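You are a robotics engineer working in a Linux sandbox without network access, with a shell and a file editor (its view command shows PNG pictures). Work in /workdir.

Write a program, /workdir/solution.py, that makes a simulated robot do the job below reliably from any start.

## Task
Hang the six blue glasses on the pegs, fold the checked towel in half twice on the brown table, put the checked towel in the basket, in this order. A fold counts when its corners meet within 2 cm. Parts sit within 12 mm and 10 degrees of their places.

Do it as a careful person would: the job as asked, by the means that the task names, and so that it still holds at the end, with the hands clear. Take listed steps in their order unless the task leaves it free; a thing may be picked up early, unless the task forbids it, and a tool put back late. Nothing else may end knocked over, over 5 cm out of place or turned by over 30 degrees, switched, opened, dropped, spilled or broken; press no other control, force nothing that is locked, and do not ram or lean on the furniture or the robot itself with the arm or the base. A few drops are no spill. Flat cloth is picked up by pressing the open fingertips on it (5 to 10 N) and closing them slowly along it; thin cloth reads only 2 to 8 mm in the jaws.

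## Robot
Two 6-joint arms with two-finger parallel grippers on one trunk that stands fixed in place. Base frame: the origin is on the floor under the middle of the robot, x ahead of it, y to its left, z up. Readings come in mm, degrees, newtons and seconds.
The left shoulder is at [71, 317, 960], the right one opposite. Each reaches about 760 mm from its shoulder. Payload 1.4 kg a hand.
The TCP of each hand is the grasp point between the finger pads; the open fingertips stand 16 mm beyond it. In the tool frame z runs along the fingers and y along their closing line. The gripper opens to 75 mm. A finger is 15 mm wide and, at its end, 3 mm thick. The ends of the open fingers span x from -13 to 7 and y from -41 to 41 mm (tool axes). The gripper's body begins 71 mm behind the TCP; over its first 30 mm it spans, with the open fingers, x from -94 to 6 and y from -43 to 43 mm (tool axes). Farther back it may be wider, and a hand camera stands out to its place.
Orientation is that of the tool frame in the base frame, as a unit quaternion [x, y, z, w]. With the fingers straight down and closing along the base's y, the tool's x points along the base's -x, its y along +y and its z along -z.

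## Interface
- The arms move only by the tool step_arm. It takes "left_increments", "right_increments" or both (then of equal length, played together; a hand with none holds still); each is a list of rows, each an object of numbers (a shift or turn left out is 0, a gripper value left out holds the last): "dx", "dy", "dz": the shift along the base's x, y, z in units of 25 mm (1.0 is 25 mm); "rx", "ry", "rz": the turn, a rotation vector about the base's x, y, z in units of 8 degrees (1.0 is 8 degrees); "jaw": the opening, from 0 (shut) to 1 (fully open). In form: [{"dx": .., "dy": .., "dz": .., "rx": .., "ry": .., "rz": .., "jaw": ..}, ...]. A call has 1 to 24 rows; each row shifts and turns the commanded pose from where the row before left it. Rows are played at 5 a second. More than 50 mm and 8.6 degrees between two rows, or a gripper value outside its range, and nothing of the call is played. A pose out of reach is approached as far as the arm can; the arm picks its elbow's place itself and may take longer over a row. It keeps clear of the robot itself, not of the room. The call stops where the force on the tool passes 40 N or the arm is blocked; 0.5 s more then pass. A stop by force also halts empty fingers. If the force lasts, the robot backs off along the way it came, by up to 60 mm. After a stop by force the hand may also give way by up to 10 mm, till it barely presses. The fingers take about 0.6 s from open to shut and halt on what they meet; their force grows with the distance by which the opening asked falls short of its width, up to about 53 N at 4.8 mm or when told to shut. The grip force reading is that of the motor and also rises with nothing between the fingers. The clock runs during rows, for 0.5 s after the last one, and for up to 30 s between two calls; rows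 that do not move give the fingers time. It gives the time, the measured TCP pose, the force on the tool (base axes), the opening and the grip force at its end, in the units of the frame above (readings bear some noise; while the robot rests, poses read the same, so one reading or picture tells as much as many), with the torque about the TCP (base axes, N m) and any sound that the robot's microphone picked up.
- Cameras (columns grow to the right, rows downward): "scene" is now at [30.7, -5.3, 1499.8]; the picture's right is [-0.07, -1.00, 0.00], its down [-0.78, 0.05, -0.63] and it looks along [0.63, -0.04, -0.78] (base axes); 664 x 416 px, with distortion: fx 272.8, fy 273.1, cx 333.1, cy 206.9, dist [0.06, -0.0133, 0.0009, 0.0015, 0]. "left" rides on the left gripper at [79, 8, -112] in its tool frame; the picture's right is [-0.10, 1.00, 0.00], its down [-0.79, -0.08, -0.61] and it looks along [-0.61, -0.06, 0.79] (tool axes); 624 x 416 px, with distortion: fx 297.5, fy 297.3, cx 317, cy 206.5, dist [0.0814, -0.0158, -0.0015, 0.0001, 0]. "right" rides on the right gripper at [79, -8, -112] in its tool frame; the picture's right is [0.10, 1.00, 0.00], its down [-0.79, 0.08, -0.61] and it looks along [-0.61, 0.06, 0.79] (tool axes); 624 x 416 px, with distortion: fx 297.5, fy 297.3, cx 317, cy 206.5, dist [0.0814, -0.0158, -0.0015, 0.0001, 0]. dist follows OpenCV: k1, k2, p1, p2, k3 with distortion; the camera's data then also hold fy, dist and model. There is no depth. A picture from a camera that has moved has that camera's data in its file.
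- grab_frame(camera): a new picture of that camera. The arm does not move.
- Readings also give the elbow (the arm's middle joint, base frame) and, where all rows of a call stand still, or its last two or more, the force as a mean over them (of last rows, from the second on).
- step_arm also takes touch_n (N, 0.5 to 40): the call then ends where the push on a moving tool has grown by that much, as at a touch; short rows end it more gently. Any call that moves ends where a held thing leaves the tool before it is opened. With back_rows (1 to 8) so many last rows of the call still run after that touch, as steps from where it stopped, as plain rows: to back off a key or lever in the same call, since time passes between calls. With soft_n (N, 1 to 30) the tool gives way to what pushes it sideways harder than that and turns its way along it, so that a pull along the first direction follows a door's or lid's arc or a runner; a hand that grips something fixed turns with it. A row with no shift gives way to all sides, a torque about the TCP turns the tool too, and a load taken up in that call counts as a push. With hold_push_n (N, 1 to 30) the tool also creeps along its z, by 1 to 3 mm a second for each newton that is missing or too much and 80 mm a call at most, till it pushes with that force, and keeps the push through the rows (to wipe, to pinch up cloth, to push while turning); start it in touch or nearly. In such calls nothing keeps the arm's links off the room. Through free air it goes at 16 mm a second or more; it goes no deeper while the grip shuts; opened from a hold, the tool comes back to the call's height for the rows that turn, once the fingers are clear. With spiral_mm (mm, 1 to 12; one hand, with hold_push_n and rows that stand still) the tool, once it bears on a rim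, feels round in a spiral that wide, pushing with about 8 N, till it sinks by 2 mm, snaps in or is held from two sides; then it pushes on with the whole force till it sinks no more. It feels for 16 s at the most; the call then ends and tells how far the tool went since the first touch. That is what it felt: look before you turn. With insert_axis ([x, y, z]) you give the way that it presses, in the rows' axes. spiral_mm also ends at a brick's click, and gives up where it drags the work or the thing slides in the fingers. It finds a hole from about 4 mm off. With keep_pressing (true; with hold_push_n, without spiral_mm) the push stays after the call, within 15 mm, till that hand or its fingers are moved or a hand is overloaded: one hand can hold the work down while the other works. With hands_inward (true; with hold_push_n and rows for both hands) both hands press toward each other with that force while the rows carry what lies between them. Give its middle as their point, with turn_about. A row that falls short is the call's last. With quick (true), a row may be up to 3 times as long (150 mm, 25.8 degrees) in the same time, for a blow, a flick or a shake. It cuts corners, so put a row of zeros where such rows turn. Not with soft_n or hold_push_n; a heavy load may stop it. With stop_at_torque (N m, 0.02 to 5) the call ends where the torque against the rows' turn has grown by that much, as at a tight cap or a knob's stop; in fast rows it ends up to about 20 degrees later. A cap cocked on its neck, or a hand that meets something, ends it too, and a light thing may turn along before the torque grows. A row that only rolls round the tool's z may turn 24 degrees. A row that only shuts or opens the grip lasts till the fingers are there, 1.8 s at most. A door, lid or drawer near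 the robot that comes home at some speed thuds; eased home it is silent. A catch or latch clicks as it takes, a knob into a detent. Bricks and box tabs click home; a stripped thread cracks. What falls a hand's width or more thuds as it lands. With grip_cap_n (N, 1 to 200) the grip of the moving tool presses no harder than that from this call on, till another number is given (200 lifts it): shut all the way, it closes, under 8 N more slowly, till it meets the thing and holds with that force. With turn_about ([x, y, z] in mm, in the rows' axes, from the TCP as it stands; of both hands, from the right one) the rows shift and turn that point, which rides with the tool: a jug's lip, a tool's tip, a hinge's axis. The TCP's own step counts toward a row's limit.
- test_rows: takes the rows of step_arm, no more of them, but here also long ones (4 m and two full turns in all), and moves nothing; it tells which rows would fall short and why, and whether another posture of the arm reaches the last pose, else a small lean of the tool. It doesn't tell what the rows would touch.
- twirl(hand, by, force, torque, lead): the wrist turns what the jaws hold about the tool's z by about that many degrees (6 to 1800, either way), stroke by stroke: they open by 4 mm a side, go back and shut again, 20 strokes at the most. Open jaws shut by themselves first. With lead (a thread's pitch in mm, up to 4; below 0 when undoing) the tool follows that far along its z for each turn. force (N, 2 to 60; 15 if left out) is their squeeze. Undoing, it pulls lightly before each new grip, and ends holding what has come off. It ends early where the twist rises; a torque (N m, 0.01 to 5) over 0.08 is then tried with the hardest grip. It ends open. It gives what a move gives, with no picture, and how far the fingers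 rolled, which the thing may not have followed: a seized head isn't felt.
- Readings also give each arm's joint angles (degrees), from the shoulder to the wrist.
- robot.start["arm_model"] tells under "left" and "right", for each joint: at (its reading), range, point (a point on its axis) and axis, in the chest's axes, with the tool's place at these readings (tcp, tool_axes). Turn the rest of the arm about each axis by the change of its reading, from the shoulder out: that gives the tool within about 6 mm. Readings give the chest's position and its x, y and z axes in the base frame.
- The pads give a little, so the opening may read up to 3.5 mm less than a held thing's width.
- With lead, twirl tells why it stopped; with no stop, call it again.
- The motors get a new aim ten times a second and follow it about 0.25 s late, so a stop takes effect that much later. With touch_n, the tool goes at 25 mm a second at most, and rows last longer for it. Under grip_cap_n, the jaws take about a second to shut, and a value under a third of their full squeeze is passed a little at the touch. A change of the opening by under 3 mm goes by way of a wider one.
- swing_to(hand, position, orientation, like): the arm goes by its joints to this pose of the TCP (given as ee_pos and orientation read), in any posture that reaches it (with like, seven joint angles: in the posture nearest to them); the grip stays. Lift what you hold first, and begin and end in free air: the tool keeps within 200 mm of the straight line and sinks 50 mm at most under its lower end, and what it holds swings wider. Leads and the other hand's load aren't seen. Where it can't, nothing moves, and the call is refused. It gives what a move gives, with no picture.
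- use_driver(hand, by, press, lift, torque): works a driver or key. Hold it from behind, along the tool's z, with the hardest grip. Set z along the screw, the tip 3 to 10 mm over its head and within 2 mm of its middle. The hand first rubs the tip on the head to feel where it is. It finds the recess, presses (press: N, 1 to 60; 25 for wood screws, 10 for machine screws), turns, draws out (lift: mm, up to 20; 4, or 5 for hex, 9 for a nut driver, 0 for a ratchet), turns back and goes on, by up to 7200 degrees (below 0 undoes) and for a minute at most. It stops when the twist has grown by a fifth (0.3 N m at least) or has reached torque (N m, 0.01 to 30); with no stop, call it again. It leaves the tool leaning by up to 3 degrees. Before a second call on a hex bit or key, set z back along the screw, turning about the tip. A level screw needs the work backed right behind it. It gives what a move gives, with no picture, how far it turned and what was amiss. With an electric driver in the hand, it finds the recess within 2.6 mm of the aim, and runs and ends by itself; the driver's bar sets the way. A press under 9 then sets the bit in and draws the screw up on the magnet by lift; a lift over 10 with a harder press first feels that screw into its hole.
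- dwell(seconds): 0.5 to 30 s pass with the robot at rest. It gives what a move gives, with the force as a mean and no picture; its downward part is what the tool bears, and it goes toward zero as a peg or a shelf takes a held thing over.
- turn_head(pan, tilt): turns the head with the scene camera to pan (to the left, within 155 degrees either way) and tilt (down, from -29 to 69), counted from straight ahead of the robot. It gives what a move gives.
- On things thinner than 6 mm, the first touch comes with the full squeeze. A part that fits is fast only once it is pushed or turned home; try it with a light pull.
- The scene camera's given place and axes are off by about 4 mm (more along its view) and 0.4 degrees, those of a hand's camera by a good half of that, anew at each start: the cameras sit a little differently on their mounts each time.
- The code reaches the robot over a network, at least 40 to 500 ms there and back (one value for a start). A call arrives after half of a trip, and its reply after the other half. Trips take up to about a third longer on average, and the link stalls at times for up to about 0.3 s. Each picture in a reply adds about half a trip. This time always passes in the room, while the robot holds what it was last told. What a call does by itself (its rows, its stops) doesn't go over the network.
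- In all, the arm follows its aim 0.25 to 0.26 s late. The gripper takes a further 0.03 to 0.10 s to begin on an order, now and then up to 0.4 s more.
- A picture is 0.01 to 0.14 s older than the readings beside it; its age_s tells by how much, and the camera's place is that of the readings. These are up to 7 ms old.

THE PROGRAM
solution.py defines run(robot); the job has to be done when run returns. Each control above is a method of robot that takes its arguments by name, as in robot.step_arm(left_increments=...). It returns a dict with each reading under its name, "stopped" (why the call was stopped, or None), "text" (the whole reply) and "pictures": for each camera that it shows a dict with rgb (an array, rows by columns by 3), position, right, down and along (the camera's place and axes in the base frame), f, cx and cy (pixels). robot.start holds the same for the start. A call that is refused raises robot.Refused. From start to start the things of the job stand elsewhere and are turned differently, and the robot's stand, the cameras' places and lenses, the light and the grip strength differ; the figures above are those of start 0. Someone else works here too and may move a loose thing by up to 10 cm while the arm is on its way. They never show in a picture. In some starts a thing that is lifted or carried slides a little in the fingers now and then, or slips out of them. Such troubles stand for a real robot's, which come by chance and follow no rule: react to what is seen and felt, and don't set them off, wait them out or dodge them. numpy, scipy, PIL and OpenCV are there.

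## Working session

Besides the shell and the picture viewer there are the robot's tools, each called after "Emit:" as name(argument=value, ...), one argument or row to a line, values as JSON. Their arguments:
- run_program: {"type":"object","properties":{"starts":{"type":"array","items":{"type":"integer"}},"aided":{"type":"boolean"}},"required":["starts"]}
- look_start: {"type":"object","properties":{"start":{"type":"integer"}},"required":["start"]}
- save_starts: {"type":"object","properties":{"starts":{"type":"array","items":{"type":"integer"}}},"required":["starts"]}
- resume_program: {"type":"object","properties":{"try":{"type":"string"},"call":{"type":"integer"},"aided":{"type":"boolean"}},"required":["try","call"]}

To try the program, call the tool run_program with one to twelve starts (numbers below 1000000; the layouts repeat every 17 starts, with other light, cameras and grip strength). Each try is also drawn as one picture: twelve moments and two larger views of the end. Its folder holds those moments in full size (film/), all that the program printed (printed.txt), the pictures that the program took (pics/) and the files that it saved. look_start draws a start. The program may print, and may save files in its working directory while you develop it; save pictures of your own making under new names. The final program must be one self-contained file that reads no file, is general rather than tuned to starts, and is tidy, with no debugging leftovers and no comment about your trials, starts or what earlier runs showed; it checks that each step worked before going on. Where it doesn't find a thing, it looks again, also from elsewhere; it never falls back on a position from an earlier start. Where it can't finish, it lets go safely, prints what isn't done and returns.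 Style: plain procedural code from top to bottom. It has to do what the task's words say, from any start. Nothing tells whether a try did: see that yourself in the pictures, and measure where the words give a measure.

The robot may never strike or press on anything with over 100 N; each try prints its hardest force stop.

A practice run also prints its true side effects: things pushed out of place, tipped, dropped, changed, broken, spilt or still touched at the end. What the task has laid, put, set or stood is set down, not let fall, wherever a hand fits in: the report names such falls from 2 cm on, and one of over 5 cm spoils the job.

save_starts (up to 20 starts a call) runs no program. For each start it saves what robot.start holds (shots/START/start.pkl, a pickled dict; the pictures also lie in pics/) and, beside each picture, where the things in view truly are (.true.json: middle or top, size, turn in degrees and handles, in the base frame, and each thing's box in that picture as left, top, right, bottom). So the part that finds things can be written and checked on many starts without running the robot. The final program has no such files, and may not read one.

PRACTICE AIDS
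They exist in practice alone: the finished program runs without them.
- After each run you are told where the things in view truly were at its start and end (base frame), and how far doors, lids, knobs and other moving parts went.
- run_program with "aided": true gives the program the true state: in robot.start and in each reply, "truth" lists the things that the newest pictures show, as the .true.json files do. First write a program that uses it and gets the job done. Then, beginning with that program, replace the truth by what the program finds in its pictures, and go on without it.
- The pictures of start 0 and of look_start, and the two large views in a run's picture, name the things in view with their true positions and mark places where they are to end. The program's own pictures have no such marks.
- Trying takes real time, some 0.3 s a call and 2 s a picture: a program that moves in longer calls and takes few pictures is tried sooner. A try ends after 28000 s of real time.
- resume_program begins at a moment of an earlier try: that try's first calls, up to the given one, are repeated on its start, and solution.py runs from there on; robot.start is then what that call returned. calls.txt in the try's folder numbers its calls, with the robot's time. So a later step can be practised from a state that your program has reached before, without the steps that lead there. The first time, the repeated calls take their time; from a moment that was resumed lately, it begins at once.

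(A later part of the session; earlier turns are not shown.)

View /workdir/dev/m1.png

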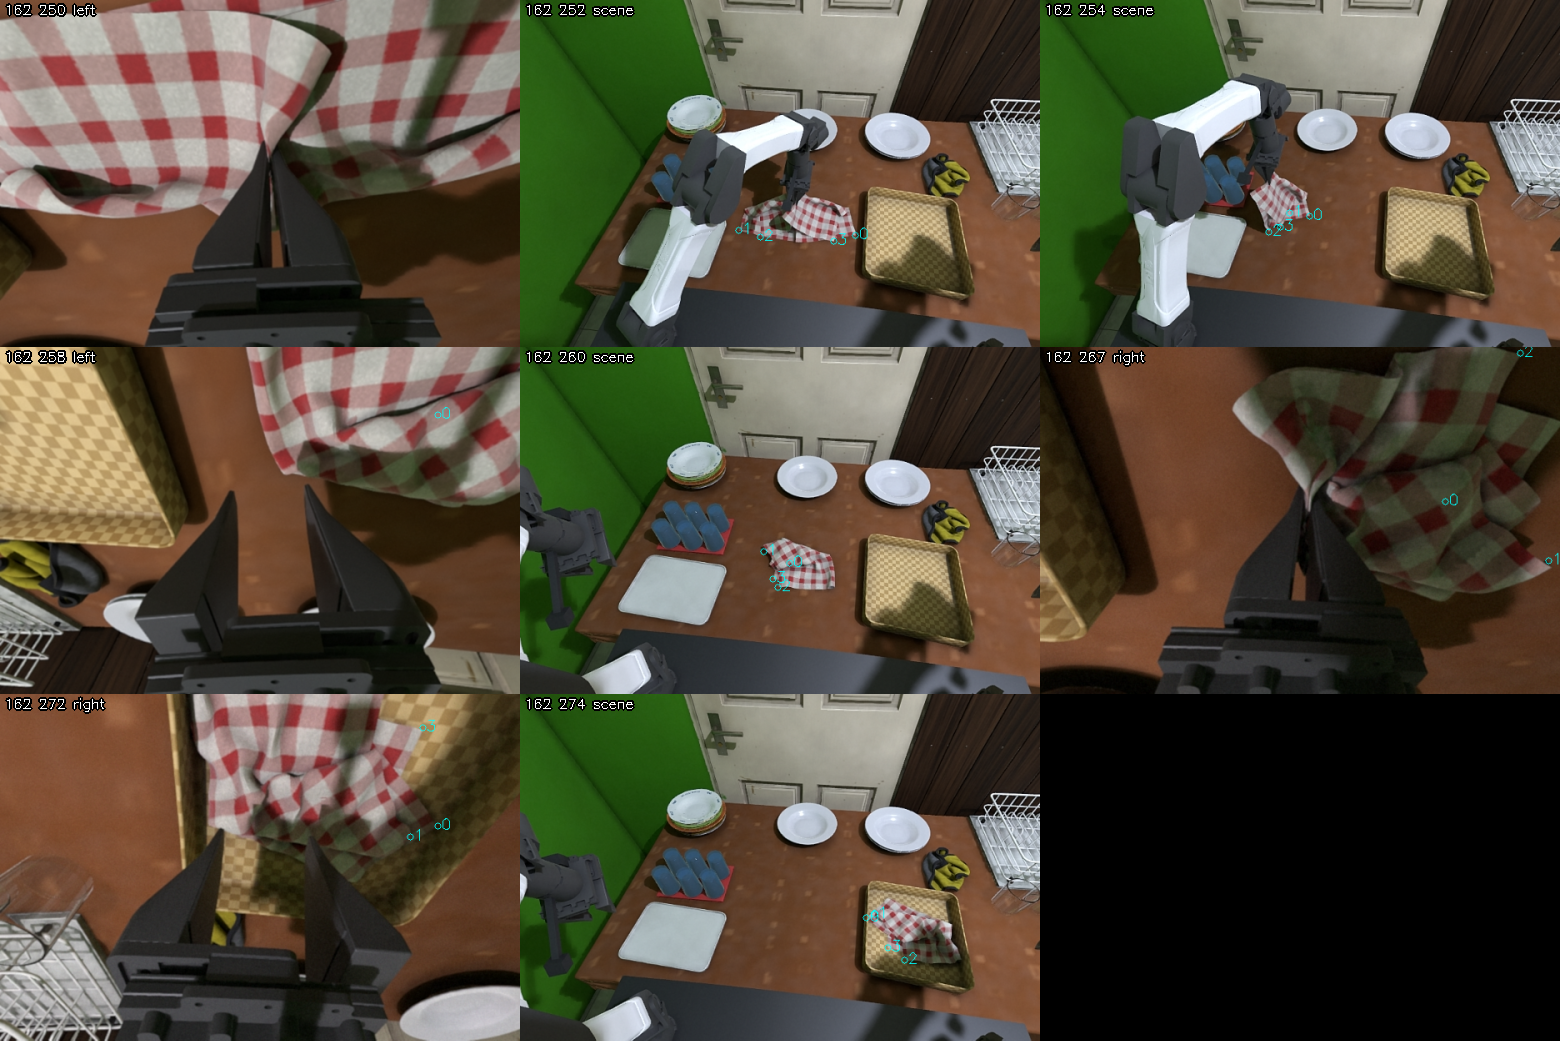

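```bash
cd /workdir/dev; wc -l parts/*; cat build.py; cat parts/p1*.py
```

```text
   355 parts/p1_arm.py
   308 parts/p2_cam.py
   322 parts/p3_glass.py
   225 parts/p4_towel_see.py
   527 parts/p5_towel_hold.py
   180 parts/p6_fold.py
    46 parts/p7_basket.py
    47 parts/p9_run.py
   125 parts/z_dbg.py
  2135 total
import sys,glob,re
def source(extra=None,final=False):
    files=sorted(glob.glob('/workdir/dev/parts/p*.py'))
    if extra: files=[f for f in files if 'p9' not in f]+[extra]
    s=''.join(open(f).read() for f in files)
    if final: return ''.join(l for l in s.splitlines(True) if '#DBG' not in l)
    if not re.search(r'^def run\(',s,re.M): s+='\ndef run(robot): pass\n'
    return s+open('/workdir/dev/parts/z_dbg.py').read()
if __name__=='__main__':
    a=sys.argv[1:] 
    s=source(final=True) if a==['final'] else source(a[0] if a else None)
    compile(s,'solution.py','exec'); open('/workdir/solution.py','w').write(s)
"""Hang six glasses on their pegs, spread and fold the towel twice, lay it in the basket.

Lengths are in mm and angles in degrees, in the robot's base frame.
A pose is a pair (place of the fingertips, rotation matrix of the tool).
"""
import itertools
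from types import SimpleNamespace

import cv2
import numpy as np
from scipy import ndimage as ndi
from scipy.optimize import minimize
from scipy.spatial.transform import Rotation

HANDS = ("left", "right")
OTHER = {"left": "right", "right": "left"}
SIDES = {"left": 1, "right": -1}
TABLE = 750.0
UP = np.array([0.0, 0.0, 1.0])
TIP = np.array([5.0, 0.0, 16.0])                            # fingertips in the tool frame
CAMERA = np.array([80.0, 0.0, -135.0])                      # a hand's camera, from the fingertips
TRUNK = (192.0, 892.0)                                      # x and z within which a camera meets the trunk
FULL_JAW = 75.0
POSTURE = np.array([0.0, 30.0, 88.0, 38.0, 90.0, 0.0])      # usual joint angles at work
ELBOW_BEND = 31.0                                           # a straighter arm reads false forces
FRICTION = np.array([0.22, 1.0, 1.0, 0.98, 0.76, 0.85])     # how far each joint trails its aim
DROOP = np.array([0.0, -0.1, 0.2, 0.15, 0.1, 0.05])         # where it rests without friction
STIFFNESS = np.array([80.0, 80.0, 80.0, 10.0, 10.0, 10.0])  # N m per radian

bot = SimpleNamespace()


class Trouble(Exception):
    """A step cannot be finished."""


class Miss(Exception):
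    """One attempt at a step went wrong; another may work."""


# ---------------------------------------------------------------- geometry

def unit(v):
    return np.asarray(v, float) / (np.linalg.norm(v) + 1e-12)


def dist(a, b):
    return float(np.linalg.norm(np.asarray(a, float) - b))


def at(xy, z):
    return np.array([xy[0], xy[1], z], float)


def heading(v):
    return float(np.degrees(np.arctan2(v[1], v[0])))


def toward(angle):
    return np.array([np.cos(np.radians(angle)), np.sin(np.radians(angle))])


def wrap(angle, period=360.0):
    return (angle + period / 2) % period - period / 2


def turn(vector):
    """Rotation matrix of a rotation vector given in degrees."""
    return cv2.Rodrigues(np.radians(np.asarray(vector, float)))[0]


def turn_between(a, b):
    """Rotation vector, in degrees, that takes the axes a to the axes b."""
    return np.degrees(Rotation.from_matrix(b @ a.T).as_rotvec())


def tool(azimuth, tilt, roll=0.0):
    """Fingers that lean from straight down by tilt, toward azimuth."""
    return turn([0, 0, azimuth]) @ turn([0, 180 - tilt, 0]) @ turn([0, 0, roll])


# ---------------------------------------------------------------- kinematics

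def read_arm_model(start, hand):
    model = start["arm_model"][hand]
    chest, axes = np.array(start["chest position"]), np.array(start["chest axes"]).T
    used = [i for i, (low, high) in enumerate(model["range"]) if high > low]
    tool_axes = Rotation.from_matrix(axes @ np.array(model["tool_axes"]).T).as_matrix()
    return SimpleNamespace(
        used=used, zero=np.array(model["at"])[used], range=np.array(model["range"])[used].T,
        points=np.array(model["point"])[used] @ axes.T + chest,
        axes=np.array([unit(axes @ model["axis"][i]) for i in used]),
        tip=axes @ model["tcp"] + chest + tool_axes @ TIP, tool=tool_axes,
        side=np.zeros(6),       # which way each joint last turned, from -1 to 1
        errors=np.zeros(24))    # offset, gain and play of the joints, error of the camera's mount


def chain(hand, q):
    """Pose at the joint angles q, and a point and the axis of each joint."""
    arm = bot.arm[hand]
    R, shift, points, axes = np.eye(3), np.zeros(3), [], []
    for point, axis, angle in zip(arm.points, arm.axes, q - arm.zero):
        points.append(R @ point + shift)
        axes.append(R @ axis)
        step = turn(axis * angle)
        shift, R = shift + R @ (point - step @ point), R @ step
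    return R @ arm.tip + shift, R @ arm.tool, np.array(points), np.array(axes)


def forward(hand, q):
    """Pose at the joint angles q, and the joints' Jacobian (per radian)."""
    tip, R, points, axes = chain(hand, q)
    return tip, R, np.c_[np.cross(axes, tip - points), axes].T


def arm_balls(hand, q):
    """Centres and radii of balls that cover an arm, its gripper's body and its camera."""
    tip, R, points, _ = chain(hand, q)
    spine = [*points[1:5], tip - 135 * R[:, 2]]
    balls = [(a + (b - a) * s, 52) for a, b in zip(spine, spine[1:]) for s in np.linspace(0, 1, 6)]
    balls += [(tip + R @ offset, radius) for offset, radius in (
        ((-40, 25, -105), 42), ((-40, -25, -105), 42), ((-5, 0, -50), 28),
        ((40, 0, -150), 22), (CAMERA, 26))]
    return np.array([np.r_[centre, radius] for centre, radius in balls])


def true_joints(q, side, errors):
    """The angles at which the joints truly stand when they read q."""
    return q + errors[:6] + errors[6:12] * (q - POSTURE) / 50 - errors[12:18] * side


def read_joints(angles, side, errors):
    """What the joints read when they truly stand at these angles."""
    return POSTURE + (angles - true_joints(POSTURE, side, errors)) / (1 + errors[6:12] / 50)


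def bearing(hand, p):
    return heading(np.asarray(p)[:2] - bot.arm[hand].points[0, :2])


def inverse(hand, pose, q=None, margin=3.0):
    """True joint angles for a pose, and by how much they fall short of it."""
    arm = bot.arm[hand]
    if q is None:
        q = np.r_[bearing(hand, pose[0]) * arm.axes[0, 2], POSTURE[1:]]
    low, high = true_joints(arm.range + [[margin], [-margin]], 0, arm.errors)
    low[2] = ELBOW_BEND + 1.5 * margin
    weight = np.array([1, 1, 1, 150, 150, 150.0])
    for _ in range(40):
        p, R, J = forward(hand, q)
        miss = weight * np.r_[pose[0] - p, np.radians(turn_between(R, pose[1]))]
        if np.linalg.norm(miss) < 0.1:
            break
        J = J * weight[:, None]
        step = np.degrees(np.linalg.solve(J.T @ J + 50 * np.eye(6), J.T @ miss))
        stuck = ((q <= low) & (step < 0)) | ((q >= high) & (step > 0))
        if stuck.any():
            J[:, stuck] = 0
            step = np.degrees(np.linalg.solve(J.T @ J + 50 * np.eye(6), J.T @ miss))
        if np.abs(step).max() < 0.005:
            break
        q = np.clip(q + step * min(1.0, 20 / np.abs(step).max()), low, high)
    return q, float(np.linalg.norm(miss))


def reaches(hand, pose, margin=6.0):
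    camera = pose[0] + pose[1] @ CAMERA
    if dist(camera[:2], bot.arm[hand].points[0, :2]) < 104 or (camera[0] < TRUNK[0] and camera[2] < TRUNK[1]):
        return False
    return inverse(hand, pose, margin=margin)[1] < 1


def leaned(hand, p, R):
    """The pose at p with the axes R, leaned outward or inward no more than the arm needs."""
    across = np.cross(at(toward(bearing(hand, p)), 0), UP)
    poses = [(np.asarray(p, float), turn(across * lean) @ R) for lean in
             [*range(0, 80, 5), -8, -16, -24, -32]]
    return next((pose for pose in poses if reaches(hand, pose)), poses[9])


def arms_gap(goals):
    """The gap between the two arms at these joint angles; an arm without any stays where it is."""
    a, b = (arm_balls(hand, goals.get(hand, bot.arm[hand].goal)) for hand in HANDS)
    return (np.linalg.norm(a[:, None, :3] - b[:, :3], axis=2) - a[:, 3:] - b[:, 3]).min()


def clearance(poses):
    return arms_gap({hand: inverse(hand, pose)[0] for hand, pose in poses.items()})


def joints(hand):
    return np.array(bot.now[hand + "_joint angles"], float)[bot.arm[hand].used]


def angles(hand):
    return true_joints(joints(hand), bot.arm[hand].side, bot.arm[hand].errors)


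def where(hand):
    """The true pose of a hand."""
    return forward(hand, angles(hand))[:2]


def width(hand):
    return bot.now[hand + "_width"]


# ---------------------------------------------------------------- motion

def connect(robot):
    bot.robot, bot.now = robot, robot.start
    bot.arm = {hand: read_arm_model(robot.start, hand) for hand in HANDS}
    bot.head_error = np.zeros(6)
    bot.balance = {}
    for hand in HANDS:
        restart_aim(hand, joints(hand), False)


def restart_aim(hand, sent, unsure):
    """Take the place where a hand stands as its aim; sent is what its motors were last told."""
    arm = bot.arm[hand]
    arm.sent, arm.unsure, arm.goal = sent, unsure, angles(hand)
    arm.aim, arm.push = where(hand), np.zeros(3)


def send(targets, jaws=None, **options):
    """Play joint targets, one a row, as the shifts and turns that step_arm takes."""
    count = max(len(qs) for qs in targets.values())
    for first in range(0, count, 24):
        rows = {}
        for hand, qs in targets.items():
            arm = bot.arm[hand]
            poses = [forward(hand, q)[:2] for q in [arm.sent] + qs[first:first + 24]]
            arm.sent = qs[first:first + 24][-1]
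            rows[hand + "_increments"] = []
            for i, ((p0, R0), (p1, R1)) in enumerate(zip(poses, poses[1:])):
                change = np.r_[(p1 - R1 @ TIP - p0 + R0 @ TIP) / 25, turn_between(R0, R1) / 8]
                row = dict(zip(("dx", "dy", "dz", "rx", "ry", "rz"), change.tolist()))
                if jaws and hand in jaws:
                    row["jaw"] = float(np.broadcast_to(jaws[hand], count)[first + i]) / FULL_JAW
                rows[hand + "_increments"].append(row)
        bot.now = bot.robot.step_arm(**rows, **options)
        dbg_call(targets)  #DBG
        if bot.now["stopped"] or "out of reach" in bot.now["text"]:
            for hand in targets:
                restart_aim(hand, joints(hand), True)
            raise Miss(bot.now["stopped"] or "an arm fell short of its pose")


def spring(hand, q, force):
    """How far the aim of the soft joints must lie beyond q to press with this force."""
    return np.degrees(forward(hand, q)[2][:3].T @ force / 1000 / STIFFNESS)


def fit_rows(targets, jaws):
    """Put rows between those that shift or turn more than a row may."""
    count = len(next(iter(targets.values())))
    parts = np.ones(count, int)
    for hand, qs in targets.items():
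        poses = [forward(hand, q)[:2] for q in [bot.arm[hand].sent] + qs]
        for i, ((p0, R0), (p1, R1)) in enumerate(zip(poses, poses[1:])):
            size = max(dist(p0, p1) / 45, np.linalg.norm(turn_between(R0, R1)) / 8.2)
            parts[i] = max(parts[i], int(size) + 1)
    for hand, qs in targets.items():
        before = [bot.arm[hand].sent] + qs
        targets[hand] = [a + (b - a) * (k + 1) / n
                         for a, b, n in zip(before, qs, parts) for k in range(n)]
    return targets, {hand: np.repeat(np.broadcast_to(jaw, count), parts)
                     for hand, jaw in (jaws or {}).items()}


def follow(paths, jaws=None, push=None, **options):
    """Lead the hands along lists of poses, with the joints' friction made up for."""
    goals = {hand: list(itertools.accumulate(path, lambda q, pose: inverse(hand, pose, q)[0], initial=bot.arm[hand].goal))
             for hand, path in paths.items()}
    gaps = [arms_gap(dict(zip(goals, row))) for row in zip(*goals.values())]
    dbg_follow(paths, goals, gaps)  #DBG
    if min(gaps) < min(4, gaps[0] - 3):
        raise Miss("the arms would touch each other")
    targets = {}
    for hand, path in paths.items():
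        arm = bot.arm[hand]
        force = np.zeros(3) if push is None else np.asarray(push[hand], float)
        targets[hand] = []
        for row, q in enumerate(goals[hand][1:], 1):
            arm.side = np.clip(arm.side + (q - arm.goal) / 0.3, -1, 1)
            share = min(1.0, row / min(3, len(path)))
            sent = (read_joints(q, arm.side, arm.errors) + FRICTION * arm.side - DROOP
                    + spring(hand, q, arm.push + (force - arm.push) * share))
            targets[hand].append(np.clip(sent, arm.range[0] + 2.5, arm.range[1] - 2.5))
            arm.goal = q
        arm.aim, arm.push = path[-1], force
    send(*fit_rows(targets, jaws), **options)


def blend(a, b, share):
    return a[0] + (b[0] - a[0]) * share, turn(turn_between(a[1], b[1]) * share) @ a[1]


def travel(routes, step=35.0, jaws=None, rest=0, **options):
    """Move the hands together in straight legs through poses; step is the mm a row."""
    paths = {hand: [] for hand in routes}
    for leg in range(len(next(iter(routes.values())))):
        ends = {hand: (paths[hand][-1] if leg else bot.arm[hand].aim, route[leg])
                for hand, route in routes.items()}
        count = int(max(max(dist(a[0], b[0]) / step,
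                            np.linalg.norm(turn_between(a[1], b[1])) / 6.5)
                        for a, b in ends.values())) + 1
        for hand, (a, b) in ends.items():
            paths[hand] += [blend(a, b, (i + 1) / count) for i in range(count)]
    follow({hand: path + path[-1:] * rest for hand, path in paths.items()}, jaws, **options)


def go(hand, *route, jaw=None, **options):
    travel({hand: route}, jaws=None if jaw is None else {hand: jaw}, **options)


def raised(pose, by):
    return pose[0] + UP * by, pose[1]


def settle(hands, within=2.5, tries=2):
    """Nudge the joints that keep the hands off their aim."""
    for _ in range(tries):
        targets = {}
        for hand in hands:
            arm = bot.arm[hand]
            p, R, J = forward(hand, angles(hand))
            if dist(p, arm.aim[0]) < within and np.linalg.norm(turn_between(R, arm.aim[1])) < within:
                continue
            miss, held = arm.goal - angles(hand), arm.sent + DROOP - joints(hand)
            onward = miss * arm.side > 0.5 * np.abs(miss)
            effect = np.radians(np.abs(miss)) * np.maximum(np.linalg.norm(J[:3], axis=0), 80)
            off = effect > np.where(onward, 0.8, 1.4)
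            arm.side = np.where(off, np.sign(miss), arm.side)
            lead = np.where(onward, held, 0.8 * FRICTION * arm.side)
            sent = read_joints(arm.goal, arm.side, arm.errors) + lead - DROOP
            targets[hand] = [np.where(off, sent, arm.sent)] * 3
        if not targets:
            return
        send(*fit_rows(targets, None))


def set_jaws(jaws, rows=3):
    """Move the fingers evenly to these openings while the arms keep their aim and push."""
    steps = {hand: np.r_[np.clip(np.linspace(width(hand), jaw, rows + 1)[1:], 0, FULL_JAW), jaw]
             for hand, jaw in jaws.items()}
    # Rows that stand quite still would each wait for the fingers, so the wrist rolls a little.
    rolls = [np.r_[0, 0, 0, 0, 0, 0.3 * ((rows - row) % 2 if row < rows else 0)] for row in range(1, rows + 2)]
    send({hand: [bot.arm[hand].sent + roll for roll in rolls] for hand in jaws}, steps)


def lag(hand):
    """How far a hand stands from its aim."""
    return where(hand)[0] - bot.arm[hand].aim[0]
```

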